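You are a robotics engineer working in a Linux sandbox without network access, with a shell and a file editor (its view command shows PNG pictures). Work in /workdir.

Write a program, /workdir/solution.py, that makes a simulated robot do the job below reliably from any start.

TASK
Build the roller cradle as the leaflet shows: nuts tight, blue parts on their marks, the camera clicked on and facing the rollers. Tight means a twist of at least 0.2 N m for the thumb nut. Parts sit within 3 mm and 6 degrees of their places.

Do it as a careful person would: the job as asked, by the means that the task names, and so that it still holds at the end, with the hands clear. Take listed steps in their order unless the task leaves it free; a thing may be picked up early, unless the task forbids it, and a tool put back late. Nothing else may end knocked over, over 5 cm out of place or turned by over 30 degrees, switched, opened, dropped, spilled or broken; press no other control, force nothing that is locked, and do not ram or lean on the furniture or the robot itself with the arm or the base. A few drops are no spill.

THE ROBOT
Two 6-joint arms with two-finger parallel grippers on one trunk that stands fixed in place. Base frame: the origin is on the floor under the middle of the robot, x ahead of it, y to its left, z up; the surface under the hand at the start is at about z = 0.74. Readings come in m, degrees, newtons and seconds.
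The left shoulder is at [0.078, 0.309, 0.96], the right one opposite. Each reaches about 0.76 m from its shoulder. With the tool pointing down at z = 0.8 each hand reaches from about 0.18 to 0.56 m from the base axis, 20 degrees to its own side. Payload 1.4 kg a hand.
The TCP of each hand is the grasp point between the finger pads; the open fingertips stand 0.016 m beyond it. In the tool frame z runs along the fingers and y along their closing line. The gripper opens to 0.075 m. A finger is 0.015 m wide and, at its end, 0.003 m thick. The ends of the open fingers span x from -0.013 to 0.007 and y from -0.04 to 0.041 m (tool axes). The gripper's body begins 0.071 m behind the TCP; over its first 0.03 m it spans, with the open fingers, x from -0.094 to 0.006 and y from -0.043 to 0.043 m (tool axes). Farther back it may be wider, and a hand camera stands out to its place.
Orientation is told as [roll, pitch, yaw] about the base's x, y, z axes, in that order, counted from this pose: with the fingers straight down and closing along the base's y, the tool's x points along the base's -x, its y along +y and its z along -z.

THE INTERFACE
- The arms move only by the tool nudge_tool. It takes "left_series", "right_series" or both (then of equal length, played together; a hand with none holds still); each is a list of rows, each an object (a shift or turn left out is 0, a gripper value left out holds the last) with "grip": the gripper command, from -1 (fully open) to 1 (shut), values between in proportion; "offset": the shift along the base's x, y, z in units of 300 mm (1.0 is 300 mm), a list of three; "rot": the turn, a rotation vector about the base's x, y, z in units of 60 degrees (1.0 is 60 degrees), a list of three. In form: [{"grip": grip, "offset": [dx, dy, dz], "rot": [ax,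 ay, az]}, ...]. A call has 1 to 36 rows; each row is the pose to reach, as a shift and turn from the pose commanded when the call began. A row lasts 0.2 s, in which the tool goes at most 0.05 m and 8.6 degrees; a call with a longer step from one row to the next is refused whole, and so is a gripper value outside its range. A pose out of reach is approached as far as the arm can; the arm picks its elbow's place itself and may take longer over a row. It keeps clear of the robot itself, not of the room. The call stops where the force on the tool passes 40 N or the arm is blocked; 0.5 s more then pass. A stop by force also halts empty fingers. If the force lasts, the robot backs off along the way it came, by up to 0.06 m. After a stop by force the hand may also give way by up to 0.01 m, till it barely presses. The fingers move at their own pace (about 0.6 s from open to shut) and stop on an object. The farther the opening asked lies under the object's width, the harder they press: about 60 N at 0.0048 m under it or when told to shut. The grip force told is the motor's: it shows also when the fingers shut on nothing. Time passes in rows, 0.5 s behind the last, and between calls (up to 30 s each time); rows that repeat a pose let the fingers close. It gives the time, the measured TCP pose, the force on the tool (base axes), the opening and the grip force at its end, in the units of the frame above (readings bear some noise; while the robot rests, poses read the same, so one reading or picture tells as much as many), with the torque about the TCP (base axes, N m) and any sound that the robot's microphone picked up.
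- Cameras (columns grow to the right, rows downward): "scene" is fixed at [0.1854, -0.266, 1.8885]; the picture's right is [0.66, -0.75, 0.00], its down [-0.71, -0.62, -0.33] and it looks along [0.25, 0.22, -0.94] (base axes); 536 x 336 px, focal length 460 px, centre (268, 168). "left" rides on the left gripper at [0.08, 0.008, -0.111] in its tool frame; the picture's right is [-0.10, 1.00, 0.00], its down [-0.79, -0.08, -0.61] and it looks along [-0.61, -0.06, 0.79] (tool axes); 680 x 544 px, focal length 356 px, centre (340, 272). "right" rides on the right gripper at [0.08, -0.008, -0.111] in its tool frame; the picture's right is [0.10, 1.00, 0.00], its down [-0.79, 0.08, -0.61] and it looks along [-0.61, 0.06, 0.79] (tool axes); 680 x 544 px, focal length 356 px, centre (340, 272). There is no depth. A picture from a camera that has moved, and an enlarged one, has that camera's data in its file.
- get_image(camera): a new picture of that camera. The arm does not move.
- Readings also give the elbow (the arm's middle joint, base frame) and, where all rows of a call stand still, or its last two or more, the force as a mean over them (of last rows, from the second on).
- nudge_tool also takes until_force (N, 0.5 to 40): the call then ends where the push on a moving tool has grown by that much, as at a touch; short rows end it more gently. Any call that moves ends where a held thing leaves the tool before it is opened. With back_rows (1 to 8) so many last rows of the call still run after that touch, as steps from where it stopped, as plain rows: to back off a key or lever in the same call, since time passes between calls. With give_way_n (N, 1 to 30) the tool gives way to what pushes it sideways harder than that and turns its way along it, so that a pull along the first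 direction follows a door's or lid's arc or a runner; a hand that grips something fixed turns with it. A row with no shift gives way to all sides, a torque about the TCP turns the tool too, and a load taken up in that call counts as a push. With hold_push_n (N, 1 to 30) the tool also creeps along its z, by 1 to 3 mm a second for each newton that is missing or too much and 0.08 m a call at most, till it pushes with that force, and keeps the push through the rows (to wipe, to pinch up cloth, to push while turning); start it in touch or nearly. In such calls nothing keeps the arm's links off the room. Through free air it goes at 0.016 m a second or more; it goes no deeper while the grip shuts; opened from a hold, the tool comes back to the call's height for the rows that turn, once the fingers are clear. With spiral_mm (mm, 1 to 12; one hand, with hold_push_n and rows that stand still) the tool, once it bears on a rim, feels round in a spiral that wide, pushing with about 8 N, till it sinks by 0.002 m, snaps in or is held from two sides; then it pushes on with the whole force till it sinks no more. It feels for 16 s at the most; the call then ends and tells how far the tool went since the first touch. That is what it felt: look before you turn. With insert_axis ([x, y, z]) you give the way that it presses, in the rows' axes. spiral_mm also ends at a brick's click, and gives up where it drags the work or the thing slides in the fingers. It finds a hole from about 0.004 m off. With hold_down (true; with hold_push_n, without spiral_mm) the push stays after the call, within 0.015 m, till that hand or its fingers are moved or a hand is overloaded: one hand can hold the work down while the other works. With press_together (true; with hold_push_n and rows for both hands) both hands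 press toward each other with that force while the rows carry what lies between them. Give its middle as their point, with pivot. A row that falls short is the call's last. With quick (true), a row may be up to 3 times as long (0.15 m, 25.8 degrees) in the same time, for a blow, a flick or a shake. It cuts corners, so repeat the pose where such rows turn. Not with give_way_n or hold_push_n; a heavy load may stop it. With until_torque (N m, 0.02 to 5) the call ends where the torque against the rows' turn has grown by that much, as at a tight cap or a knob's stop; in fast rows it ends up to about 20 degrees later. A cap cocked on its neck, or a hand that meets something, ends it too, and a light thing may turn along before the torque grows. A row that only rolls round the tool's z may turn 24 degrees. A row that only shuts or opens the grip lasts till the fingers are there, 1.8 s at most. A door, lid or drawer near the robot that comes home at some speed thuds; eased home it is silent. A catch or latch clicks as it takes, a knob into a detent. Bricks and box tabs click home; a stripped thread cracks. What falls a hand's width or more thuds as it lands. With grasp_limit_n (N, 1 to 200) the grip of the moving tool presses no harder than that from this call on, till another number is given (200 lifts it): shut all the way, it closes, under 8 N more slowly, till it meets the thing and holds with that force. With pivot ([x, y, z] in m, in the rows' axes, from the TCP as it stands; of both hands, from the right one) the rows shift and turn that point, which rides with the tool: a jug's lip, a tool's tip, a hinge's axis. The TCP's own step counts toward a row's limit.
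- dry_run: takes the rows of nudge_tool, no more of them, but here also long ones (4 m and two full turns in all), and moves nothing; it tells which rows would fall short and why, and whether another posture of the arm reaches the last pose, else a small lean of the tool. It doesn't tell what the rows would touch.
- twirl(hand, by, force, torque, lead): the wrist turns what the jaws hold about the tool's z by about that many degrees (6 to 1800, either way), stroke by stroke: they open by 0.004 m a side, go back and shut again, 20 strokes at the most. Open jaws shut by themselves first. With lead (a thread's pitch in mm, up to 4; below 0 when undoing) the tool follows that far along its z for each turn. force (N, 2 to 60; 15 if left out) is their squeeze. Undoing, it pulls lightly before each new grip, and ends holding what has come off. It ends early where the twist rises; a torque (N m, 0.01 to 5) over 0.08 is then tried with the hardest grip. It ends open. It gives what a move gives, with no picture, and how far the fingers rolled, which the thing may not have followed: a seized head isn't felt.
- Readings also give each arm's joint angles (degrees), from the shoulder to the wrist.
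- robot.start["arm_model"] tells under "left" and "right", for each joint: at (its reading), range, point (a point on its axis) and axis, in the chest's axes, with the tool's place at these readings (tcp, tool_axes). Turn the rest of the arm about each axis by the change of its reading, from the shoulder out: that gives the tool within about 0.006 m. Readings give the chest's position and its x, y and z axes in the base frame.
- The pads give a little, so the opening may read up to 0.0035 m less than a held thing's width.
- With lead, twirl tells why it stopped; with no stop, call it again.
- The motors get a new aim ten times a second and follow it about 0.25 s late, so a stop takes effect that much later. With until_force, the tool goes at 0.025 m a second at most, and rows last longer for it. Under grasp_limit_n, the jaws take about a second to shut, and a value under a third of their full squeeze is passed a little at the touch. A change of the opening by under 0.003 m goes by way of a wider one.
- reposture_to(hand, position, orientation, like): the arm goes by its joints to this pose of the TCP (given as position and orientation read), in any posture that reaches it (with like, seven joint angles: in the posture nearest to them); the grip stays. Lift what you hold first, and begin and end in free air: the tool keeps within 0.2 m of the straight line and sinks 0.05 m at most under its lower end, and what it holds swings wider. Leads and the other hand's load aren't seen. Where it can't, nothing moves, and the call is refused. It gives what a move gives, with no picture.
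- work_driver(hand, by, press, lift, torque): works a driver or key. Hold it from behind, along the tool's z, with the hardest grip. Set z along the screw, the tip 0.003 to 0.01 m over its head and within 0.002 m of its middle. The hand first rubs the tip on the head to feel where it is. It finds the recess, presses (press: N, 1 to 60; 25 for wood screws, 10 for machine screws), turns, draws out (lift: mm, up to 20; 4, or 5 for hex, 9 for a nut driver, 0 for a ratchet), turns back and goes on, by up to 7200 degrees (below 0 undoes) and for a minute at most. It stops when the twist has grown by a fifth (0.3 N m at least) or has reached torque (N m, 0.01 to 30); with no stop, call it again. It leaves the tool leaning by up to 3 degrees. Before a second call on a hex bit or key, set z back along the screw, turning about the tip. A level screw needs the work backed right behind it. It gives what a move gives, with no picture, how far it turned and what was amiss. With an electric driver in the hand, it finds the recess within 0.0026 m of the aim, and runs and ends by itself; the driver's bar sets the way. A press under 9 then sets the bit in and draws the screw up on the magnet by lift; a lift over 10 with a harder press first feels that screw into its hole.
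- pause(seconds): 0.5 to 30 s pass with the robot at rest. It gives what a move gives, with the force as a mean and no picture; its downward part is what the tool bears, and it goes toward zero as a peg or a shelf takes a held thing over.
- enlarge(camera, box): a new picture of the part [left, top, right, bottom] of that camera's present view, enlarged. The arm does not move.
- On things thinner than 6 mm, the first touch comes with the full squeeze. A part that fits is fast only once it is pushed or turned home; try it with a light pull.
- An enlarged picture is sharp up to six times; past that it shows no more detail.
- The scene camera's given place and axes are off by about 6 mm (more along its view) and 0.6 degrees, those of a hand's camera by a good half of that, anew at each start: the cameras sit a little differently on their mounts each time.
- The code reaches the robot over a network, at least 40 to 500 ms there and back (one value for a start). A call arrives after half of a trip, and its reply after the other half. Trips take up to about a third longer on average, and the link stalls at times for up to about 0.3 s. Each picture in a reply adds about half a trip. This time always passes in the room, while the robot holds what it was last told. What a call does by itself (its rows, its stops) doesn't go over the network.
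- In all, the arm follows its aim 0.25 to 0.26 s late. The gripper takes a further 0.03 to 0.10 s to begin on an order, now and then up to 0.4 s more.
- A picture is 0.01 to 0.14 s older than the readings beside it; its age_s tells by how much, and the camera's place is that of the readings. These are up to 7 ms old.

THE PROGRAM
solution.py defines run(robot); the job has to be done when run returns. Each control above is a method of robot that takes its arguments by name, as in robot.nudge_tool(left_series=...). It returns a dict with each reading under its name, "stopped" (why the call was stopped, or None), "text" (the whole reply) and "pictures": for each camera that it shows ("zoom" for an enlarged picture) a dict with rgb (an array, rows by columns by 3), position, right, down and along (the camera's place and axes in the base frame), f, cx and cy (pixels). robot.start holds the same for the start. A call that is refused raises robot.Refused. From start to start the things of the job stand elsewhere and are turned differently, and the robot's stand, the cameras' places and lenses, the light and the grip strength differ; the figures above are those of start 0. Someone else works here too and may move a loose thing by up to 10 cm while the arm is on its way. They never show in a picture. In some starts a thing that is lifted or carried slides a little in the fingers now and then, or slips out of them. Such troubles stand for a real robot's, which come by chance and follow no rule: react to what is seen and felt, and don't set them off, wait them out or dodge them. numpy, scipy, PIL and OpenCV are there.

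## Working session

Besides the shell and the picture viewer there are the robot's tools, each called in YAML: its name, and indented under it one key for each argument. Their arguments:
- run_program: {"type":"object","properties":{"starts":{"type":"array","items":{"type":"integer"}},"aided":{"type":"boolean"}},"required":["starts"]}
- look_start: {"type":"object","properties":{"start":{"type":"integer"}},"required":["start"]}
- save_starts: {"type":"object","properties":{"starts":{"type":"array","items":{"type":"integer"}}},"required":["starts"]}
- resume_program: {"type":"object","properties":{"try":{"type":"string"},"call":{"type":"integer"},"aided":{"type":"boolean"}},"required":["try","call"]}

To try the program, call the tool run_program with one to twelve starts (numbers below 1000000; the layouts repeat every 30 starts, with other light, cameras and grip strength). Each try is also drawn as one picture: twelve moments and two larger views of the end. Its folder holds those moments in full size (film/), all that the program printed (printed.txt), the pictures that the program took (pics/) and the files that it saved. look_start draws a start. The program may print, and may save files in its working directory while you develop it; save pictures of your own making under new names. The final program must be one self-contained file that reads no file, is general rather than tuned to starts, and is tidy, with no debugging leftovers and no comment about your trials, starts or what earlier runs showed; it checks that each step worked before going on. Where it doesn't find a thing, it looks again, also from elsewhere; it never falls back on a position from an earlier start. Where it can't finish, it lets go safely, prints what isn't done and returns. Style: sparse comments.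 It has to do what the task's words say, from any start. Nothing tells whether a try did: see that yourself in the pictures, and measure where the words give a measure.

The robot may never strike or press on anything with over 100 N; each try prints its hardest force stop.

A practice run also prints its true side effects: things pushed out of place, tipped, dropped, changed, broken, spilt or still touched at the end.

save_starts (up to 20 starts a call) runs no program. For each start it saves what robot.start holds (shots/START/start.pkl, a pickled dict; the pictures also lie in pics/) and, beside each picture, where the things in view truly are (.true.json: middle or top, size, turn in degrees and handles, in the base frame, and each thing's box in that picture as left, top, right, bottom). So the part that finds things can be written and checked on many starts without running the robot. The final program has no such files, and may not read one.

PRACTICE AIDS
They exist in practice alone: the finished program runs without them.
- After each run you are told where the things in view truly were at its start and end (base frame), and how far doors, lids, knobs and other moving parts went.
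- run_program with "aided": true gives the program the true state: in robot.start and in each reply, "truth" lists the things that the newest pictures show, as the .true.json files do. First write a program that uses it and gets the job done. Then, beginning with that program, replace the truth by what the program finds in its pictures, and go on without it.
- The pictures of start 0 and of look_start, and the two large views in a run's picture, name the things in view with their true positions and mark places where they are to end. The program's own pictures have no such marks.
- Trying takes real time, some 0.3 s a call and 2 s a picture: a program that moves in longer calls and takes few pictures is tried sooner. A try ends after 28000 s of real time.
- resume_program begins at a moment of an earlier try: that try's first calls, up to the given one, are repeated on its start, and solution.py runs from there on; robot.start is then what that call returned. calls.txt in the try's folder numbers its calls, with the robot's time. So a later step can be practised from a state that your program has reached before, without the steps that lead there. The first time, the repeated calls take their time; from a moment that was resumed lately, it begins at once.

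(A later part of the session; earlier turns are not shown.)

```bash
cd /workdir; cat src/c_shape.py src/d_parts.py src/e_fit.py
```

```text
# ---------------------------------------------------------------- shapes (drawn in millimetres)

WOOD, PALE, BLACK, METAL, BLUE, RED = range(6)


class Solid:
    """A convex piece of a thing."""

    def __init__(self, corners, colour, drawn=True, soft=False):
        self.corners, self.colour, self.drawn, self.soft = np.array(corners, float) * MM, colour, drawn, soft
        self.hull = ConvexHull(self.corners)
        self.planes = np.unique(np.round(self.hull.equations, 7), axis=0)
        self.centre = (self.corners.min(0) + self.corners.max(0)) / 2
        self.radius = np.linalg.norm(self.corners - self.centre, axis=1).max()

    def distance(self, points):
        return (points @ self.planes[:, :3].T + self.planes[:, 3]).max(-1)

    def hides(self, eye, points):
        """Whether the solid stands between the eye and each point."""
        way = eye - points
        t = np.clip(((self.centre - points) * way).sum(1) / (way * way).sum(1), 0, 1)
        near = ((points + t[:, None] * way - self.centre) ** 2).sum(1) < self.radius ** 2
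        if near.any():
            height = points[near] @ self.planes[:, :3].T + self.planes[:, 3] + 0.02 * MM
            rate = way[near] @ self.planes[:, :3].T + 1e-15
            t = -height / rate
            near[near] = np.where(rate < 0, t, 0).max(1).clip(0) < np.where(rate > 0, t, 1).min(1)
        return near

    def skin(self, step):
        """Points about `step` apart on the surface, and their normals."""
        points, normals = [], []
        for face, plane in zip(self.hull.simplices, self.hull.equations):
            a, b, c = self.corners[face]
            n = int(1.5 * max(norm(a - b), norm(b - c), norm(c - a)) / step) + 1
            i, j = np.nonzero(np.tri(n)[::-1])
            points.append(a + np.outer((i + 1 / 3) / n, b - a) + np.outer((j + 1 / 3) / n, c - a))
            normals.append(np.tile(plane[:3], (len(i), 1)))
        points, normals = np.vstack(points), np.vstack(normals)
        order = np.argsort((((points / step) % 1 - 0.5) ** 2).sum(1))
        keep = order[np.unique(np.hstack([points // step, np.round(normals * 0.7)])[order], axis=0, return_index=True)[1]]
        return points[keep], normals[keep]

    def edges(self):
        normals = self.hull.equations[:, :3]
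        for i, (face, others) in enumerate(zip(self.hull.simplices, self.hull.neighbors)):
            for k, j in enumerate(others):
                if j > i and normals[i] @ normals[j] < 0.9999:
                    yield self.corners[face[k - 1]], self.corners[face[k - 2]], normals[i], normals[j]


def box(xs, ys, zs, colour, drawn=True):
    return Solid(list(itertools.product(xs, ys, zs)), colour, drawn)


def soft_box(xs, ys, zs, radius, colour):
    """A box with rounded edges."""
    sides = np.sort([xs, ys, zs]) + (radius, -radius)
    return Solid([sides[range(3), k] + (2 * np.array(k) - 1) * radius * (0.414 + 0.586 * axis)
                  for k in itertools.product((0, 1), repeat=3) for axis in np.eye(3)], colour, soft=True)


def circle(centre, axis, radius, n=20):
    a = (np.arange(n) + 0.5) * 2 * math.pi / n
    u, v = np.eye(3)[(axis + 1) % 3], np.eye(3)[(axis + 2) % 3]
    return np.array(centre) + radius * (1 + 2 / n ** 2) * (np.outer(np.cos(a), u) + np.outer(np.sin(a), v))


def lathe(centre, axis, profile, colour, n=20):
    """A round piece; profile lists (place along the axis, radius)."""
    return Solid(np.vstack([circle(np.array(centre) + np.eye(3)[axis] * h, axis, r, n) for h, r in profile]), colour)


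def prism(xs, outline, colour):
    return Solid([(x, y, z) for x in xs for y, z in outline], colour)


def spread(a, b, step):
    n = max(1, round(norm(b - a) / step))
    return a + np.outer((np.arange(n) + 0.5) / n, b - a)


class Shape:
    """Convex pieces, and points on the edges that a camera may see: creases, outlines, holes and painted lines."""
    CREASE, ROUND, HOLLOW, HOLE, LINE = range(5)

    def __init__(self, solids, holes=(), lines=(), step=2.5):
        self.solids = solids
        self.corners = np.vstack([s.corners for s in solids])
        self.outer = Solid(self.corners / MM, solids[0].colour)
        self.corners = self.corners[self.outer.hull.vertices]
        self.centre, self.radius = self.outer.centre, self.outer.radius
        rows = []
        for solid in (s for s in solids if s.drawn):
            for a, b, n1, n2 in solid.edges():
                kind = self.ROUND if solid.soft or n1 @ n2 > 0.84 else self.CREASE
                points = spread(a, b, step * MM)
                rows += [(p, unit(b - a), n1, n2, kind, solid.colour, norm(b - a) / len(points)) for p in points]
        for kind, loops in ((self.HOLE, holes), (self.LINE, lines)):
            for loop, normal in loops:
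                loop = np.array(loop) * MM
                for a, b in zip(loop, np.roll(loop, 1, 0)):
                    points = spread(a, b, step * MM)
                    rows += [(p, unit(b - a), normal, normal, kind, METAL, norm(b - a) / len(points)) for p in points]
        columns = [np.array(c) for c in zip(*rows)]
        keep = self.sort_joints(*columns[:6])
        self.points, self.tangents, self.n1, self.n2, self.kind, self.colour, self.length = (c[keep] for c in columns)

    def sort_joints(self, points, tangents, n1, n2, kind, colour):
        """Drops edges buried where pieces meet flush, and marks those that lie in an inner corner."""
        a = (np.arange(24) + 0.5) * math.pi / 12
        ring = points[:, None] + 0.1 * MM * (np.cos(a)[:, None] * n1[:, None]
                                             + np.sin(a)[:, None] * np.cross(tangents, n1)[:, None])
        filled = (self.distance(ring) < 0).sum(1)
        piece = kind <= self.ROUND
        kind[piece & (filled > 12)] = self.HOLLOW
        return ~piece | (kind == self.ROUND) | ((filled != 12) & (filled < 22))

    def distance(self, points):
        return np.min([s.distance(points) for s in self.solids], axis=0)

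    def hides(self, T, eye, points):
        back = inv(T)
        eye, points = apply(back, eye), apply(back, points)
        hidden = self.outer.hides(eye, points)
        if hidden.any():
            hidden[hidden] = np.any([s.hides(eye, points[hidden]) for s in self.solids], axis=0)
        return hidden

    def facing(self, T, eye):
        """Indices of the edge points turned to the eye, and which of them lie on an outline."""
        way = apply(inv(T), eye) - self.points
        f1, f2 = (way * self.n1).sum(1) > 0, (way * self.n2).sum(1) > 0
        index = np.flatnonzero(np.where(self.kind == self.ROUND, f1 != f2, f1 | f2))
        return index, ((f1 != f2) & (self.kind <= self.ROUND))[index]

    @cached_property
    def skin(self):
        """Points just off the surface, with normals and materials."""
        pieces = [s.skin(math.sqrt(self.outer.hull.area / 150)) for s in self.solids]
        points, normals = (np.vstack(c) for c in zip(*pieces))
        colours = np.repeat([s.colour for s in self.solids], [len(p) for p, _ in pieces])
        points = points + 0.2 * MM * normals
        keep = self.distance(points) > 0
        return points[keep], normals[keep], colours[keep]

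    def skin_in_sight(self, T, eye):
        points, normals, colours = self.skin
        i = np.flatnonzero((unit(apply(inv(T), eye) - points) * normals).sum(1) > 0.25)
        i = i[~self.hides(T, eye, apply(T, points[i]))]
        return points[i], colours[i]


SIGNS = list(itertools.product((-1, 1), repeat=2))
PLATE_TOP = TABLE_Z + 12 * MM


def plate_shape():
    solids = [soft_box((-171.9, 171.9), (-64.87, 64.87), (-12, -0.1), 1.8, BLACK)]
    for a, b in SIGNS:
        solids.append(lathe((a * 108, b * 36.4, 0), 2, [(0, 3.95), (14.5, 3.95), (17.0, 3.05)], METAL))
        solids.append(lathe((a * 82, b * 36.4, 0), 2, [(0, 3.9), (7.2, 3.9), (9.0, 3.05)], METAL))
    solids += [lathe((a * 159.8, 0, 0), 2, [(0, 3.9), (11.0, 3.9), (13.0, 2.5)], METAL) for a in (-1, 1)]
    marks = [([(x + 11.83 * a, 43.81 * b, 0.28) for a, b in ((-1, -1), (1, -1), (1, 1), (-1, 1))], EZ)
             for x in (-138.12, -42.05, 42.05, 138.12)]
    return Shape(solids, lines=marks, step=4)


def bracket_shape():
    holes = [(circle((x, 6, 4.1), 2, 4.42), EZ) for x in (-13, 13)]
    holes += [(circle((x, y, 24), 1, 4.4), n) for x in (-13, 13) for y, n in ((-20, -EY), (-15.9, EY))]
    return Shape([box((-25, 25), (-20, 20), (0, 4.1), METAL), box((-25, 25), (-20, -15.9), (4.1, 40), METAL)], holes)


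def nut_shape():
    return Shape([lathe((0, 0, 0), 2, [(39.0, 13.1), (52, 13.1)], BLACK, 28),
                  lathe((0, 0, 0), 2, [(5.4, 6.95), (39.0, 6.95)], METAL),
                  lathe((0, 0, 0), 2, [(0, 9.4), (3.25, 9.4), (5.4, 6.95)], METAL)], [(circle((0, 0, 0), 2, 3.7), -EZ)])


def rail_shape():
    solids = [box((-155, 155), (a * 3.1, a * 10), (10 + b * 3.1, 10 + b * 10), METAL) for a, b in SIGNS]
    return Shape(solids + [box((-155, 155), (-5, 5), (5, 15), METAL, False)], step=4)


def foot(half, top):
    legs = [prism((-half, half), [(s * 18, 0), (s * 11.7, 0), (s * 10.45, 1.3), (s * 10.45, 19.5), (s * 18, 19.5)], BLUE)
            for s in (-1, 1)]
    return legs + [box((-half, half), (-18, 18), (19.5, top), BLUE)]


def saddle_shape():
    solids = foot(12.5, 27.0) + [box((-12.5, 12.5), (-35, 35), (27.0, 29.4), BLUE)]
    for a in (-1, 1):
        xs = a * 8.5, a * 12.5
        solids.append(box(xs, (-35, 35), (29.4, 45.7), BLUE))
        for lo, hi in ((-35, -26.6), (-19.6, 19.6), (26.6, 35)):
            outline = [(lo, 45.7), (hi, 45.7), (lo, 51.8), (hi, 51.8), (lo + 1.3, 53.8), (hi - 1.3, 53.8)]
            solids.append(prism(xs, outline, BLUE))
    return Shape(solids)


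def stop_shape():
    return Shape(foot(11.9, 26.3) + [soft_box((-11.85, 1.8), (-17.85, 17.85), (24, 100), 1.75, BLUE),
                                     lathe((0, 0, 82.1), 0, [(1.8, 15.0), (6.4, 15.0)], METAL, 28)])


def post_shape():
    tenon = [(a * x, b * y, z) for a, b in SIGNS for x, y, z in ((4.05, 6.05, 88), (4.05, 6.05, 94.4), (2.6, 4.6, 96))]
    return Shape(foot(11.9, 26.3) + [soft_box((-8.9, 8.9), (-8.9, 8.9), (24, 88), 1.35, BLUE), Solid(tenon, METAL)])


def camera_shape():
    return Shape([soft_box((-12.8, 12.8), (-21.75, 21.75), (0, 29.7), 2.9, BLACK),
                  lathe((0, 0, 16.9), 0, [(12.8, 9), (21.9, 9)], METAL)], [(circle((21.9, 0, 16.9), 0, 6.7), EX)])


def roller_shape():
    return Shape([lathe((0, 0, 0), 0, [(-7.5, 16.4), (-6.2, 18), (6.2, 18), (7.5, 16.4)], RED, 32),
                  lathe((0, 0, 0), 0, [(-15.4, 2.7), (15.4, 2.7)], METAL, 12)],
                 [(circle((s * 7.5, 0, 0), 0, 10.7), s * EX) for s in (-1, 1)], step=2)


def rack_shape():
    return Shape([box((-30, 30), (-95.5, 95.5), (0, 7.5), BLACK)]
                 + [box((s * 8.5, s * 12.5), (-94, 94), (7.5, 35.3), BLACK) for s in (-1, 1)], step=4)


def board_shape():
    pegs = [lathe((a * 30, b * 30, 0), 2, [(12, 3.4), (23, 3.4)], PALE, 12) for a, b in SIGNS]
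    return Shape([box((-52, 52), (-52, 52), (0, 12), PALE)] + pegs, step=4)


def leaflet_shape():
    return Shape([Solid([(x, y, z) for y in (-212, 212) for x, z in ((0, 0), (4, 0), (149, 258), (152, 256))], METAL)], step=10)


def finger_shape(s):
    def section(z, back, front, inner, outer):
        return [(x, s * y, z) for x in (back, front) for y in (inner, outer)]

    tip, knee = section(15.2, -6, 6.8, -0.1, 2.3), section(-10.7, -25.5, 7.7, -0.1, 5.8)
    shin, root = section(-35.7, -54, 7.8, 2.8, 15.6), section(-53, -95, 7, 3, 25) + section(-70, -95, 7, 3, 25)
    return Shape([Solid(tip + knee, BLACK, soft=True), Solid(knee + shin, BLACK, soft=True),
                  Solid(shin + root, BLACK, drawn=False)], step=1.5)


FINGERS = {s: finger_shape(s) for s in (-1, 1)}
PALM = Shape([box((-96, 7), (-43, 43), (-110, -62), BLACK)])


# ---------------------------------------------------------------- fitting shapes to a picture

def cross_matrix(v):
    return np.array([[0, -v[2], v[1]], [v[2], 0, -v[0]], [-v[1], v[0], 0]])


def freedom(about, shift, turn, axes=None):
    """Likely motions (mm along and degrees about the axes) as columns of twists about the origin."""
    axes = np.eye(3) if axes is None else axes[:3, :3]
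    B = np.block([[axes * shift * MM, cross_matrix(about) @ axes * turn * DEG], [np.zeros((3, 3)), axes * turn * DEG]])
    return B[:, np.abs(B).sum(0) > 0]


def slide(shift):
    return np.append(shift * MM, np.zeros(3))[:, None]


def twisted(T, twist, about):
    return shifted(turned(T, twist[3:], about), twist[:3] + np.cross(twist[3:], about))


def sample(image, uv):
    flat = uv.reshape(len(uv), -1, 2).astype(np.float32)
    out = cv2.remap(image, flat, None, cv2.INTER_LINEAR, borderMode=cv2.BORDER_REPLICATE)
    return out.reshape(uv.shape[:-1] + image.shape[2:])


class Fit:
    """Moves shapes within their freedoms till their edges lie on those of the picture.

    bodies: (shape, pose); freedoms: (twists, indices of the bodies that they move); blockers only hide.
    """

    def __init__(self, view, bodies, freedoms, blockers=()):
        self.view, self.blockers = view, list(blockers)
        self.shapes, self.start = [b[0] for b in bodies], [b[1] for b in bodies]
        ends = np.cumsum([0] + [B.shape[1] for B, _ in freedoms])
        self.columns = [slice(a, b) for a, b in zip(ends, ends[1:])]
        self.B = np.zeros((len(bodies), 6, ends[-1]))
        for (B, members), columns in zip(freedoms, self.columns):
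            self.B[list(members), :, columns] = B
        self.x = np.zeros(ends[-1])
        self.cov = np.eye(ends[-1])
        self.about = self.start[0][:3, 3]
        self.support, self.seen = np.zeros(len(bodies)), np.zeros(len(bodies))

    def poses(self):
        return [twisted(T, B @ self.x, self.about) for T, B in zip(self.start, self.B)]

    def choose_edges(self):
        view, eye = self.view, self.view.T[:3, 3]
        bodies = list(zip(self.shapes, self.poses()))
        size = np.array(view.rgb.shape[1::-1])
        chosen = []
        for k, (shape, T) in enumerate(bodies):
            i, outline = shape.facing(T, eye)
            p = apply(T, shape.points[i])
            uv = view.project(p)
            along = (view.project(p + shape.tangents[i] @ T[:3, :3].T * MM) - uv) * (shape.length[i] / MM)[:, None]
            weight = np.minimum(np.linalg.norm(along, axis=1) / 5, 1)
            bold = outline | (shape.kind[i] >= Shape.HOLE)
            lifted = p + unit(shape.n1[i] + shape.n2[i]) @ T[:3, :3].T * 0.1 * MM
            ok = ((uv > 3) & (uv < size - 4)).all(1) & ((p - eye) @ view.T[:3, 2] > 0.02)
            chosen.append([c[ok] for c in (np.full(len(i), k), shape.points[i], shape.tangents[i],
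                                           shape.kind[i] == Shape.LINE, bold, weight * np.where(bold, 1, 0.3), i, lifted)])
        *columns, lifted = (np.concatenate(c) for c in zip(*chosen))
        ok = np.ones(len(lifted), bool)
        for shape, T in self.blockers + bodies:
            ok[ok] = ~shape.hides(T, eye, lifted[ok])
        self.body, self.local, self.tangent, self.painted, self.bold, self.weight, self.index = (c[ok] for c in columns)
        return ok.sum() >= 8

    def linearise(self):
        """Pixels of the edge points, their normals, and how the pixels move with the unknowns."""
        view = self.view
        T = np.array(self.poses())[self.body]
        p = np.einsum('nij,nj->ni', T[:, :3, :3], self.local) + T[:, :3, 3]
        c = (p - view.T[:3, 3]) @ view.T[:3, :3]
        ray = c[:, :2] / c[:, 2:]
        G = (view.T[:3, :2].T - ray[:, :, None] * view.T[:3, 2]) * (view.f / c[:, 2])[:, None, None]
        along = unit(np.einsum('nij,njk,nk->ni', G, T[:, :3, :3], self.tangent))
        J = np.concatenate([G, np.cross(p[:, None], G)], axis=2) @ self.B[self.body]
        return ray * view.f + view.c, along[:, ::-1] * (1, -1), J

    def strengths(self, uv, normal, reach, stride=1.0):
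        """Strength of the picture's edges along each normal."""
        offsets = np.arange(-reach - 3, reach + 4) * stride
        line = uv[:, None] + offsets[:, None] * normal[:, None]
        beside = normal[:, None, ::-1] * (1, -1)
        tone = sum(sample(self.view.tones, line + s * beside) for s in (-1.6, 0, 1.6)) / 3
        change = tone[:, 4:-2] - tone[:, 2:-4]
        grey = change.mean(2)
        strength = np.sqrt(grey ** 2 + 2 * ((change - grey[..., None]) ** 2).sum(2))
        g = tone[self.painted, :, 2]
        strength[self.painted] = (g[:, 3:-3] + (g[:, 2:-4] + g[:, 4:-2]) / 2 - g[:, :-6] - g[:, 6:]
                                  - np.abs(g[:, :-6] - g[:, 6:]) / 2).clip(0)
        return strength

    def search(self, rounds=5, count=500):
        """Coarse alignment by drawing poses from a narrowing spread."""
        if not self.choose_edges():
            return self
        uv, normal, J = self.linearise()
        rng = np.random.default_rng(0)
        pick = rng.choice(len(uv), min(len(uv), 220), False, self.weight / self.weight.sum())
        uv, J, painted, weight = uv[pick], J[pick], self.painted[pick], np.sqrt(self.weight[pick])
        reach = np.sqrt((J ** 2).sum(2)).max(1)
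        lo = np.maximum((uv - 3 * reach[:, None]).min(0) - 8, 0).astype(int)
        hi = ((uv + 3 * reach[:, None]).max(0) + 8).astype(int)
        maps = edge_maps(self.view.tones[lo[1]:hi[1], lo[0]:hi[0]])
        layer = np.round(np.arctan2(normal[pick, 1], normal[pick, 0]) / math.pi * len(maps)).astype(int) % len(maps)
        flow = J.reshape(-1, len(self.x)).T.astype(np.float32)
        tries = rng.normal(size=(4 * count, len(self.x))) * 1.3 - self.x
        tries[0] = 0
        for k in range(rounds):
            size = 0.5 * 0.55 ** k
            at = (uv - lo + 0.5 + (tries.astype(np.float32) @ flow).reshape(len(tries), -1, 2)).astype(int)
            gap = maps[layer, at[..., 1].clip(0, maps.shape[1] - 1), at[..., 0].clip(0, maps.shape[2] - 1)]
            score = (1 / (1 + (gap / max(1.2, 0.5 * size * np.median(reach))) ** 2)) @ weight / weight.sum()
            best = tries[np.argsort(0.002 * ((tries + self.x) ** 2).sum(1) - score)[:count // 20]]
            tries = np.vstack([best, np.repeat(best, 20, 0) + rng.normal(size=(count, len(self.x))) * size])
        self.x = self.x + best[0]
        return self

    def refine(self, reaches=(8, 5, 3, 2)):
        for n, reach in enumerate(reaches):
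            if n in (0, 2) and not self.choose_edges():
                self.support[:] = 0
                return self
            uv, normal, J = self.linearise()
            J = np.einsum('ni,nij->nj', normal, J)
            s = self.strengths(uv, normal, reach + 1)
            left, mid, right = s[:, :-2], s[:, 1:-1], s[:, 2:]
            peak = (mid > left) & (mid >= right)
            place = np.arange(-reach, reach + 1) + 0.5 * (right - left) / np.maximum(2 * mid - left - right, 1e-6) * peak
            merit = peak * np.clip((mid - 0.012) / 0.05, 0, 1) * (mid / (mid.max(1, keepdims=True) + 1e-6))
            step = np.zeros_like(self.x)
            for width in np.array([0.6, 0.4, 0.3]) * reach:
                like = merit * np.exp(-0.5 * ((place - (J @ step)[:, None]) / width) ** 2)
                total = like.sum(1) + 1e-9
                aim, trust = (like * place).sum(1) / total, total / (total + 0.15)
                w = trust * self.weight / (1.5 * width) ** 2
                self.cov = np.linalg.inv(J.T @ (J * w[:, None]) + np.eye(len(step)))
                step = self.cov @ (J.T @ (w * aim) - self.x)
            self.x = self.x + step
        self.last = uv, normal, aim - J @ step, trust, J
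        self.seen = np.bincount(self.body, self.weight * self.bold, len(self.shapes))
        self.support = np.bincount(self.body, self.weight * self.bold * trust * 1.15, len(self.shapes)) / (self.seen + 1)
        return self


def best_fit(view, bodies, freedoms, blockers):
    """A fit from where the bodies are believed to be or, if that is poor, from a search."""
    fits = [Fit(view, bodies, freedoms, blockers).refine()]
    if fits[0].support[0] < 0.8:
        fits.append(Fit(view, bodies, freedoms, blockers).search().refine())
    return max(fits, key=lambda fit: fit.support @ fit.seen / (fit.seen.sum() + 1) - 0.002 * fit.x @ fit.x)


def edge_maps(tones, count=8):
    """For each of some directions, the distance to the nearest edge whose normal points about that way."""
    gx, gy = cv2.Sobel(tones, cv2.CV_32F, 1, 0), cv2.Sobel(tones, cv2.CV_32F, 0, 1)
    xx, yy, xy = (gx * gx).sum(2), (gy * gy).sum(2), (gx * gy).sum(2)
    size, angle = np.sqrt(xx + yy) * 1000, 0.5 * np.arctan2(2 * xy, xx - yy)
    floor = max(3 * float(np.median(size)), 150)
    edge = cv2.Canny((size * np.cos(angle)).astype(np.int16), (size * np.sin(angle)).astype(np.int16),
                     floor, 1.8 * floor, L2gradient=True) > 0
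    turn = angle[edge] / math.pi * count
    maps = []
    for k in range(count):
        blank = np.ones(edge.shape, np.uint8)
        blank[edge] = np.abs((turn - k + count / 2) % count - count / 2) > 1.1
        maps.append(np.minimum(cv2.distanceTransform(blank, cv2.DIST_L2, 3), 1000))
    return np.array(maps)
```

```bash
cd /workdir; cat src/b_kin.py src/f_cal.py src/i_body.py src/j_arm.py
```

```text
# ---------------------------------------------------------------- the arms' kinematics

ARM_BASE = {'left': np.array([0.06, 0.3, 0.96]), 'right': np.array([0.06, -0.3, 0.96])}
SHOULDER, UPPER, FORE, FORE_BEND, WRIST = 0.02, 0.264, 0.25224, 13.765 * DEG, 0.074
TCP_OFFSET = np.array([0.044, 0, 0.1663])
# swing, shoulder, elbow, wrist pitch, wrist yaw, roll
LIMITS = np.array([[-140, 140], [-88, 118], [15, 175], [-88, 88], [-88, 88], [-118, 118]]) * DEG


def forward(side, q):
    """Tool pose and the places of shoulder, elbow and the two wrist joints."""
    out = np.array([math.cos(q[0]), math.sin(q[0]), 0])
    across = np.array([-out[1], out[0], 0])

    def link(a):
        return math.sin(a) * out + math.cos(a) * EZ

    pitch = q[1] + q[2] + q[3]
    joints = np.cumsum([ARM_BASE[side] + SHOULDER * out, UPPER * link(q[1]),
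                        FORE * link(q[1] + q[2] - FORE_BEND), WRIST * link(pitch)], axis=0)
    z = math.cos(q[4]) * link(pitch) + math.sin(q[4]) * across
    y0 = math.cos(q[4]) * across - math.sin(q[4]) * link(pitch)
    x0 = link(pitch + math.pi / 2)
    c, s = math.cos(q[5]), math.sin(q[5])
    R = np.array([c * x0 + s * y0, c * y0 - s * x0, z]).T
    return pose(joints[3] + R @ TCP_OFFSET, R), joints


def hand_points(side, q, points):
    """Where points of the tool's frame lie for many sets of joint angles."""
    def turn(a, b, angle):
        return a * np.cos(angle) - b * np.sin(angle), a * np.sin(angle) + b * np.cos(angle)

    q, (x, y, z) = q.T[..., None], (points + TCP_OFFSET).T
    x, y = turn(x, y, q[5])
    z, y = turn(z, y, q[4])
    for length, angle in ((WRIST, q[3] + FORE_BEND), (FORE, q[2] - FORE_BEND), (UPPER, q[1])):
        z, x = turn(z + length, x, angle)
    return np.stack([*turn(x + SHOULDER, y, q[0]), z], -1) + ARM_BASE[side]


def inverse(side, T):
    """Joint angles for tool poses (..., 4, 4) and their least distance from a limit, negative if out of reach."""
    x, z = T[..., :3, 0], T[..., :3, 2]
    w = T[..., :3, 3] - T[..., :3, :3] @ TCP_OFFSET - ARM_BASE[side]
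    swing = np.arctan2(w[..., 1], w[..., 0])
    c, s = np.cos(swing), np.sin(swing)
    pitch = (np.arctan2(z[..., 0] * c + z[..., 1] * s, z[..., 2]) + 1) % (2 * math.pi) - 1
    yaw = np.arcsin(np.clip(z[..., 1] * c - z[..., 0] * s, -1, 1))
    x_out, x_across = x[..., 0] * c + x[..., 1] * s, x[..., 1] * c - x[..., 0] * s
    sp, cp = np.sin(pitch), np.cos(pitch)
    roll = np.arctan2(np.cos(yaw) * x_across - np.sin(yaw) * (x_out * sp + x[..., 2] * cp), x_out * cp - x[..., 2] * sp)
    r, h = np.hypot(w[..., 0], w[..., 1]) - SHOULDER - WRIST * sp, w[..., 2] - WRIST * cp
    stretch = (r * r + h * h - UPPER ** 2 - FORE ** 2) / (2 * UPPER * FORE)
    bend = np.arccos(np.clip(stretch, -1, 1))
    shoulder = np.arctan2(r, h) - np.arctan2(FORE * np.sin(bend), UPPER + FORE * np.cos(bend))
    q = np.stack([swing, shoulder, bend + FORE_BEND, pitch - shoulder - bend - FORE_BEND, yaw, roll], -1)
    room = np.minimum(q - LIMITS[:, 0], LIMITS[:, 1] - q).min(-1)
    return q, room - np.maximum(stretch - 1, 0)


# ---------------------------------------------------------------- where a hand truly is

UNITS = np.array([MM] * 3 + [DEG] * 3)


def joint_axes(side, q):
    T, joints = forward(side, q)
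    swung = rot(EZ * q[0])
    wrist_yaw = -swung @ rot(EY * q[1:4].sum()) @ EX
    axes = np.array([EZ, swung[:, 1], swung[:, 1], swung[:, 1], wrist_yaw, T[:3, 2]])
    return T, np.vstack([ARM_BASE[side], joints, joints[3]]), axes


def jacobian(side, q):
    T, places, axes = joint_axes(side, q)
    return np.vstack([np.cross(axes, T[:3, 3] - places).T, axes.T])


def gravity_torques(side, q):
    T, places, axes = joint_axes(side, q)
    centres = np.array([places[1:3].mean(0), places[2:4].mean(0), places[3], places[4], places[4] + 0.07 * T[:3, 2]])
    weights = np.array([10, 10, 5, 4, 8]) * (np.arange(6)[:, None] <= (1, 2, 2, 3, 5))
    return (np.cross(weights @ centres - weights.sum(1)[:, None] * places, -EZ) * axes).sum(1)


def lever(arm):
    """Takes a shift and turn at one point to those of a point that lies `arm` from it."""
    return np.block([[np.eye(3), -cross_matrix(arm)], [np.zeros((3, 3)), np.eye(3)]])


class Calibration:
    """Kalman filter for what lies between an arm's readings and its true pose, fed by the hand's camera."""
    ZERO, SAG, PLAY, WINDUP, BASE, CAMERA, LOCAL = range(7)
    SPREAD = np.array([np.array([0.5, 1.2, 1.2, 2.2, 1.2, 1]) * DEG, np.array([0, 0.08, 0.1, 0.7, 0.9, 0]) * DEG,
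                       np.array([0.1, 0.03, 0.03, 0.03, 0.04, 0.04]) * DEG, [0.3, 0.06, 0.06, 0.06, 0.1, 0.1],
                       [7, 7, 2, 0.7, 1.2, 0.7] * UNITS, [3.5, 3.5, 4.5, 0.4, 0.4, 0.4] * UNITS,
                       [0.6, 0.6, 0.6, 0.12, 0.12, 0.12] * UNITS])

    def __init__(self, side, mount):
        self.side, self.told_mount = side, mount
        self.x = np.zeros((7, 6))
        self.P = np.diag(self.SPREAD.ravel() ** 2)

    @property
    def mount(self):
        return moved(self.told_mount, self.x[self.CAMERA])

    @property
    def base(self):
        return shifted(turned(np.eye(4), self.x[self.BASE, 3:], ARM_BASE[self.side]), self.x[self.BASE, :3])

    def factors(self, q, play, lag):
        return np.array([np.ones(6), gravity_torques(self.side, q), play + np.zeros(6), lag + np.zeros(6)])

    def tool(self, q, play=0.0, lag=0.0):
        true_q = q + (self.x[:4] * self.factors(q, play, lag)).sum(0)
        return moved(self.base @ forward(self.side, true_q)[0], self.x[self.LOCAL])

    def joints(self, T):
        """The readings at which the tool truly has pose T."""
        true_q = inverse(self.side, inv(self.base) @ moved(T, -self.x[self.LOCAL]))[0]
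        q = true_q - self.x[self.ZERO]
        return q - self.x[self.SAG] * gravity_torques(self.side, q)

    def room(self, T):
        """Joint readings, roughly, and their distance from the limits, for many poses at once."""
        q, room = inverse(self.side, inv(self.base) @ T)
        q = q - self.x[self.ZERO]
        return q, np.minimum(np.minimum(q - LIMITS[:, 0], LIMITS[:, 1] - q).min(-1), room + 3 * DEG)

    def sensitivity(self, q, play, lag):
        """How the camera's pose, taken at the TCP, follows the unknowns."""
        T, J = self.tool(q, play, lag), jacobian(self.side, q + self.x[self.ZERO])
        mount = lever(-T[:3, :3] @ self.mount[:3, 3]) @ np.kron(np.eye(2), T[:3, :3])
        return np.hstack([J * f for f in self.factors(q, play, lag)]
                         + [lever(T[:3, 3] - ARM_BASE[self.side]), mount, np.eye(6)])

    def forget(self, share):
        keep = np.ones(self.x.shape)
        keep[self.LOCAL] = 1 - share
        self.x *= keep
        self.P = self.P * np.outer(keep, keep) + np.diag(((1 - keep ** 2) * self.SPREAD ** 2).ravel())

    def doubt(self, H):
        return np.linalg.cholesky(H @ self.P @ H.T)

    def learn(self, H, x, cov):
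        """Takes over what a fit found, given in units of the doubt."""
        gain = np.linalg.solve(self.doubt(H), H @ self.P).T
        self.x = self.x + (gain @ x).reshape(self.x.shape)
        self.P = self.P - gain @ (np.eye(len(x)) - cov) @ gain.T


# ---------------------------------------------------------------- the robot's body

HAND = Shape(PALM.solids + [lathe((-44, 0, 0), 2, [(-205, 30), (-110, 30)], BLACK, 8),
                            box((68, 101), (-23, 23), (-137, -105), BLACK), box((-16, 68), (-10, 10), (-128, -117), BLACK)], step=50)
LINK = Shape([lathe((0, 0, 0), 2, [(-45, 50), (300, 50)], BLACK, 8)], step=100)
KNUCKLE = Shape([box((-100, 45), (-50, 50), (-120, 35), BLACK)], step=100)
DECK = Shape([box((-100, 162), (-450, 450), (800, 860), BLACK)], step=500)


def finger_bodies(T, gap):
    return [(FINGERS[s], T @ pose(EY * s * gap / 2)) for s in (-1, 1)]


def arm_bodies(side, q, gap):
    T, joints = forward(side, q)
    pitches = q[1], q[1] + q[2] - FORE_BEND, q[1:4].sum()
    links = [pose(p, rot(EZ * q[0]) @ rot(EY * a)) for p, a in zip(joints[[0, 1, 3]], pitches)]
    return list(zip((LINK, LINK, KNUCKLE), links)) + [(HAND, T)] + finger_bodies(T, gap)


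class Relief:
    """The heights of things, seen from above."""

    def __init__(self, bodies):
        corners = np.vstack([apply(T, shape.corners) for shape, T in bodies] + [GRID[150, 320]] * (not bodies))[:, :2]
        self.low = corners.min(0) - 0.09
        self.heights = np.full(((corners.max(0) + 0.09 - self.low) / MM // 4 * 4).astype(int), TABLE_Z, np.float32)
        self.grown = {}
        for shape, T in bodies:
            for solid in shape.solids:
                self.add(solid, T)

    def add(self, solid, T):
        corners = (apply(T, solid.corners)[:, :2] - self.low) / MM
        (i, j), (k, m) = corners.min(0).astype(int), corners.max(0).astype(int) + 1
        normals = solid.planes[:, :3] @ T[:3, :3].T
        xy = (np.moveaxis(np.mgrid[i:k, j:m], 0, -1) + 0.5) * MM + self.low
        offsets = xy @ normals[:, :2].T + solid.planes[:, 3] - normals @ T[:3, 3]
        up = normals[:, 2] > 0.05
        top = (-offsets[..., up] / normals[up, 2]).min(-1)
        inside = (offsets + top[..., None] * normals[:, 2]).max(-1) < 0.2 * MM
        self.heights[i:k, j:m] = np.maximum(self.heights[i:k, j:m], np.where(inside, top, 0))

    def under(self, points, margin):
        """The greatest height within `margin` mm of each point."""
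        step = 1 if margin < 4 else 2 if margin < 14 else 4
        if margin not in self.grown:
            coarse = cv2.dilate(self.heights, np.ones((step, step)), anchor=(0, 0))[::step, ::step]
            disc = cv2.getStructuringElement(cv2.MORPH_ELLIPSE, (2 * int(margin / step) + 1,) * 2)
            self.grown[margin] = cv2.dilate(coarse, disc)
        grown = self.grown[margin]
        index = ((points[..., :2] - self.low) / (step * MM)).astype(int)
        return grown[index[..., 0].clip(0, grown.shape[0] - 1), index[..., 1].clip(0, grown.shape[1] - 1)]

    def spares(self, poses, points, margin, headroom=None):
        placed = points @ poses[:, :3, :3].transpose(0, 2, 1) + poses[:, None, :3, 3]
        return (placed[..., 2] - self.under(placed, margin)).min(1) > (margin if headroom is None else headroom) * MM

    def admits(self, poses, gap, extra=0):
        """For which tool poses the hand keeps off everything, with `extra` mm to spare."""
        ok = np.ones(len(poses), bool)
        for points, margin, headroom in ((finger_points(gap), 1 + extra, 1.5 + max(extra - 5, 0)), (HAND_POINTS, 7 + extra, None),
                                         (finger_points(gap, FINGER_ROOT), 3 + extra, None), (WRIST_POINTS, 48 + extra, None)):
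            ok[ok] = self.spares(poses[ok], points, margin, headroom)
        return ok


FINGER_ROOT = cloud(FINGERS[1].solids[1:], 11)
HAND_CORNERS = np.vstack([s.corners for s in HAND.solids[:3]])
HAND_POINTS = cloud(HAND.solids, 18)
WRIST_POINTS = np.array([(-44, 0, -170), (-44, 0, -240)]) * MM
LINE_OF_SIGHT = np.linspace((80, 0, -111), (10, 0, 8), 8) * MM


# ---------------------------------------------------------------- moving a soft arm

STIFFNESS = np.array([80, 80, 80, 10, 10, 10])
FRICTION = np.array([0.2, 0.65, 0.6, 0.33, 0.4, 0.45]) * DEG
PACE = np.array([2.5, 3, 5, 5.5, 5.5, 22]) * DEG
LOOKOUT = np.array([35, -15, 95, 80, 0, 0]) * DEG
JOINT_SETS = np.array(list(itertools.product((0, 1), repeat=6))[1:])


class Trouble(Exception):
    """A step did not go as planned."""


def orientation_of(T):
    R = T[:3, :3] @ DOWN
    return [math.degrees(a) for a in (math.atan2(R[2, 1], R[2, 2]), -math.asin(R[2, 0]), math.atan2(R[1, 0], R[0, 0]))]


def row_length(A, B):
    return (np.linalg.norm(difference(A, B).reshape(2, 3), axis=1) / (0.047, 8.1 * DEG)).max()


class Arm:
    def __init__(self, robot, side):
        self.robot, self.side, self.sign = robot, side, 1 if side == 'left' else -1
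        self.home = np.array([75 * self.sign, -8, 100, 80, 0, 30 * self.sign]) * DEG
        self.q = self.read(robot.start)
        self.aim, self.play_side, self.opening = self.q, np.zeros(6), OPEN
        self.first_view = View(robot.start['pictures'][side])
        self.cal = Calibration(side, inv(forward(side, self.q)[0]) @ self.first_view.T)
        self.kicks = np.array([FRICTION, FRICTION]) * 1.1
        self.held, self.hold, self.width, self.clicked = None, None, 0, False
        self.anchor()

    def read(self, reply):
        """Takes in the readings and gives the joint angles that agree best with them."""
        side, s = self.side, self.sign
        self.gap, self.torque = reply[side + '_finger_gap'], reply[side + '_ft_torque']
        a, (roll, pitch, yaw) = reply[side + '_joint angles'], np.array(reply[side + '_orientation']) * DEG
        q = np.array([-s * a[0], a[1], a[3], a[4], s * (a[5] - 90), -s * a[6]]) * DEG
        T = pose(reply[side + '_position'], rot(EZ * yaw) @ rot(EY * pitch) @ rot(EX * roll) @ DOWN)
        J = jacobian(side, q) / UNITS[:, None]
        return q + np.linalg.solve(J.T @ J + np.eye(6) * 2 / DEG ** 2, J.T @ (difference(T, forward(side, q)[0]) / UNITS))

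    def note(self, reply):
        q = self.read(reply)
        self.play_side = np.clip(self.play_side + (q - self.q) / (0.2 * DEG), -1, 1)
        self.cal.forget(1 - 0.97 * math.exp(-norm(q - self.q) / (40 * DEG)))
        self.q, self.clicked = q, self.clicked or 'snap' in reply['text'] or 'click' in reply['text']

    def anchor(self):
        """Makes the commanded pose the present one, so that it is known again."""
        T = forward(self.side, self.q)[0]
        self.aim = self.q
        try:
            self.note(self.robot.reposture_to(hand=self.side, position=T[:3, 3].tolist(), orientation=orientation_of(T)))
        except self.robot.Refused:
            pass

    @property
    def state(self):
        return self.q, self.play_side, self.aim - self.q

    @property
    def tool(self):
        return self.cal.tool(*self.state)

    @property
    def parked(self):
        return np.abs(self.q - self.home).max() < 3 * DEG

    @property
    def carried(self):
        return self.tool @ self.hold

    @property
    def holding(self):
        return self.gap > max(self.width - 6 * MM, 2 * MM)

    @property
    def grasps(self):
        return inv(self.hold)[None], np.array([self.width]), np.zeros(1)

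    def bodies(self):
        return arm_bodies(self.side, self.q + self.cal.x[Calibration.ZERO], self.gap)

    def send(self, aims, opening=None, **options):
        """Commands the joint angles row by row; gives the reason if the robot stopped short."""
        self.opening = self.opening if opening is None else float(np.clip(opening, 0, OPEN))
        path, todo = [(self.aim, forward(self.side, self.aim)[0])], [np.clip(q, *LIMITS.T) for q in aims][::-1]
        while todo:
            T = forward(self.side, todo[-1])[0]
            excess = row_length(T, path[-1][1]) / (3 if options.get('quick') else 1)
            if excess > 1:
                todo.append(path[-1][0] + (todo[-1] - path[-1][0]) / math.ceil(excess * 1.05))
            else:
                path.append((todo.pop(), T))
        for k in range(1, len(path), 36):
            steps = [difference(T, path[k - 1][1]) for _, T in path[k:k + 36]]
            rows = [{'offset': (d[:3] / 0.3).tolist(), 'rot': (d[3:] / (60 * DEG)).tolist(), 'grip': 1 - 2 * self.opening / OPEN}
                    for d in steps]
            reply = self.robot.nudge_tool(**{self.side + '_series': rows}, **options)
            self.note(reply)
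            self.aim = path[k + len(rows) - 1][0]
            stopped = reply['stopped'] or 'out of reach' * ('out of reach' in reply['text'])
            if stopped:
                self.anchor()
                return stopped

    def move(self, aims, opening=None, **options):
        stopped = self.send(aims, opening, **options)
        if stopped:
            raise Trouble(stopped)

    def grip(self, opening, **options):
        self.send([self.aim], opening, **options)

    def pushing(self, q, force, point=PAD, torque=(0, 0, 0)):
        """The aim at which the arm, standing at q, presses with this force through a point of the tool's frame."""
        J = lever(forward(self.side, q)[0][:3, :3] @ point) @ jacobian(self.side, q)
        return q + J.T @ np.append(force, torque) / STIFFNESS

    def twist(self, point):
        """The motors' clockwise torque about an upright axis through the point; a joint counts the less, the more friction it has."""
        J = lever(point - self.tool[:3, 3]) @ jacobian(self.side, self.q)
        A = np.vstack([J.T / (STIFFNESS * FRICTION)[:, None], np.eye(6)[3:5] / 0.15])
        return -np.linalg.lstsq(A, np.append((self.aim - self.q) / FRICTION, (0, 0)), rcond=None)[0][5]

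    def resting(self, q):
        return self.pushing(q, EZ * self.held.kind.weight, apply(self.hold, self.held.shape.centre)) if self.held else q

    def led(self, path):
        """Aims that lead the joints along the path against their friction."""
        steps = np.diff([self.q] + list(path), axis=0)
        return [self.resting(q) + FRICTION * np.clip(d * len(path) / (0.4 * DEG), -1, 1) for q, d in zip(path, steps)]

    def eased(self, a, b):
        """Rows from one set of joint angles to another that begin and end slowly."""
        poses = [forward(self.side, q)[0] for q in np.linspace(a, b, 7)]
        rows = np.arange(int(6.3 * max(row_length(*pair) for pair in zip(poses, poses[1:]))) + 3) + 0.5
        speeds = np.minimum(np.minimum(rows, rows[::-1]), 2)
        return a + np.outer(np.cumsum(speeds) / speeds.sum(), b - a)

    def glide(self, path, opening=None):
        aims = self.led(path)
        self.move(aims + [aims[-1], self.resting(path[-1])], opening)

    def joints(self, T):
        if self.cal.room(T)[1] < 0:
            raise Trouble('a place is out of reach')
        return self.cal.joints(T)

    def line(self, T, step=12, start=None):
        start = self.tool if start is None else start
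        way = difference(T, start)
        n = int(np.abs(way / UNITS * (1, 1, 1, 2, 2, 2)).max() / step) + 1
        return [self.joints(moved(start, way * (k + 1) / n)) for k in range(n)]

    def above(self, T, height):
        """Joint angles with the tool that far over T; the shoulder lifts it where a straight lift is out of reach."""
        straight = next((h for h in np.linspace(height, 0, 9) if self.cal.room(shifted(T, EZ * h))[0][2] > 28 * DEG
                         and self.cal.room(shifted(T, EZ * h))[1] > 2 * DEG), 0)
        q = self.cal.joints(shifted(T, EZ * straight))
        q[1] -= (height - straight) / norm((T[:3, 3] - ARM_BASE[self.side])[:2])
        return q

    def rise(self, height, opening=None, step=12):
        T, n = self.tool, int(height / (step * MM)) + 1
        self.glide([self.above(T, height * (k + 1) / n) for k in range(n)], opening)

    def miss(self, T, point, allowed):
        """The error at a point of the tool's frame and how the joints change it, in units of what is allowed."""
        tool = self.tool
        scale = lever(tool[:3, :3] @ point) / (np.array(allowed) * UNITS)[:, None]
        return scale @ difference(T, tool), scale @ jacobian(self.side, self.q)

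    def settle(self, T, allowed=(0.8, 0.8, 1, 1, 1, 1), point=PAD, tries=8):
        """Taps single joints over their friction till the tool is within so many mm and degrees of T."""
        for k in range(tries):
            miss, J = self.miss(T, point, allowed)
            if np.abs(miss).max() < 1 + 0.1 * k:
                return True
            if k == 4 and np.abs(miss).max() > 2.5:
                self.anchor()
            Js = J * JOINT_SETS[:, None]
            steps = np.linalg.solve(Js.transpose(0, 2, 1) @ Js + np.eye(6) / (3 * DEG) ** 2, (miss @ Js)[..., None])[..., 0]
            step = steps[np.argmin(((steps @ J.T - miss) ** 2).sum(1) + ((Js * 0.025 * DEG) ** 2).sum((1, 2)))]
            if np.abs(step).max() > 0.9 * DEG:
                self.glide([self.q + step])
                continue
            before, which = self.q, ((step > 0).astype(int), range(6))
            rest = self.resting(before + step)
            self.move([rest + np.sign(step) * self.kicks[which] + 0.5 * step, rest])
            self.kicks[which] += 0.7 * np.clip(np.sign(step) * (before + step - self.q), -0.15 * DEG, 0.2 * DEG)
            self.kicks = np.clip(self.kicks, 0.4 * FRICTION, 2.2 * FRICTION)
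        return np.abs(self.miss(T, point, allowed)[0]).max() < 2

    def picture(self, point=None, zoom=1):
        if zoom > 1:
            view = copy.copy(self.first_view)
            view.T = self.tool @ self.cal.mount
            size = np.array(view.rgb.shape[1::-1])
            corner = np.clip(view.project(point) - size / zoom / 2, 0, size - size / zoom).astype(int)
            box = corner.tolist() + (corner + size / zoom).astype(int).tolist()
            view = View(self.robot.enlarge(camera=self.side, box=box)['pictures']['zoom'])
        else:
            view = View(self.robot.get_image(camera=self.side)['pictures'][self.side])
        view.T = self.tool @ self.cal.mount
        return view
```

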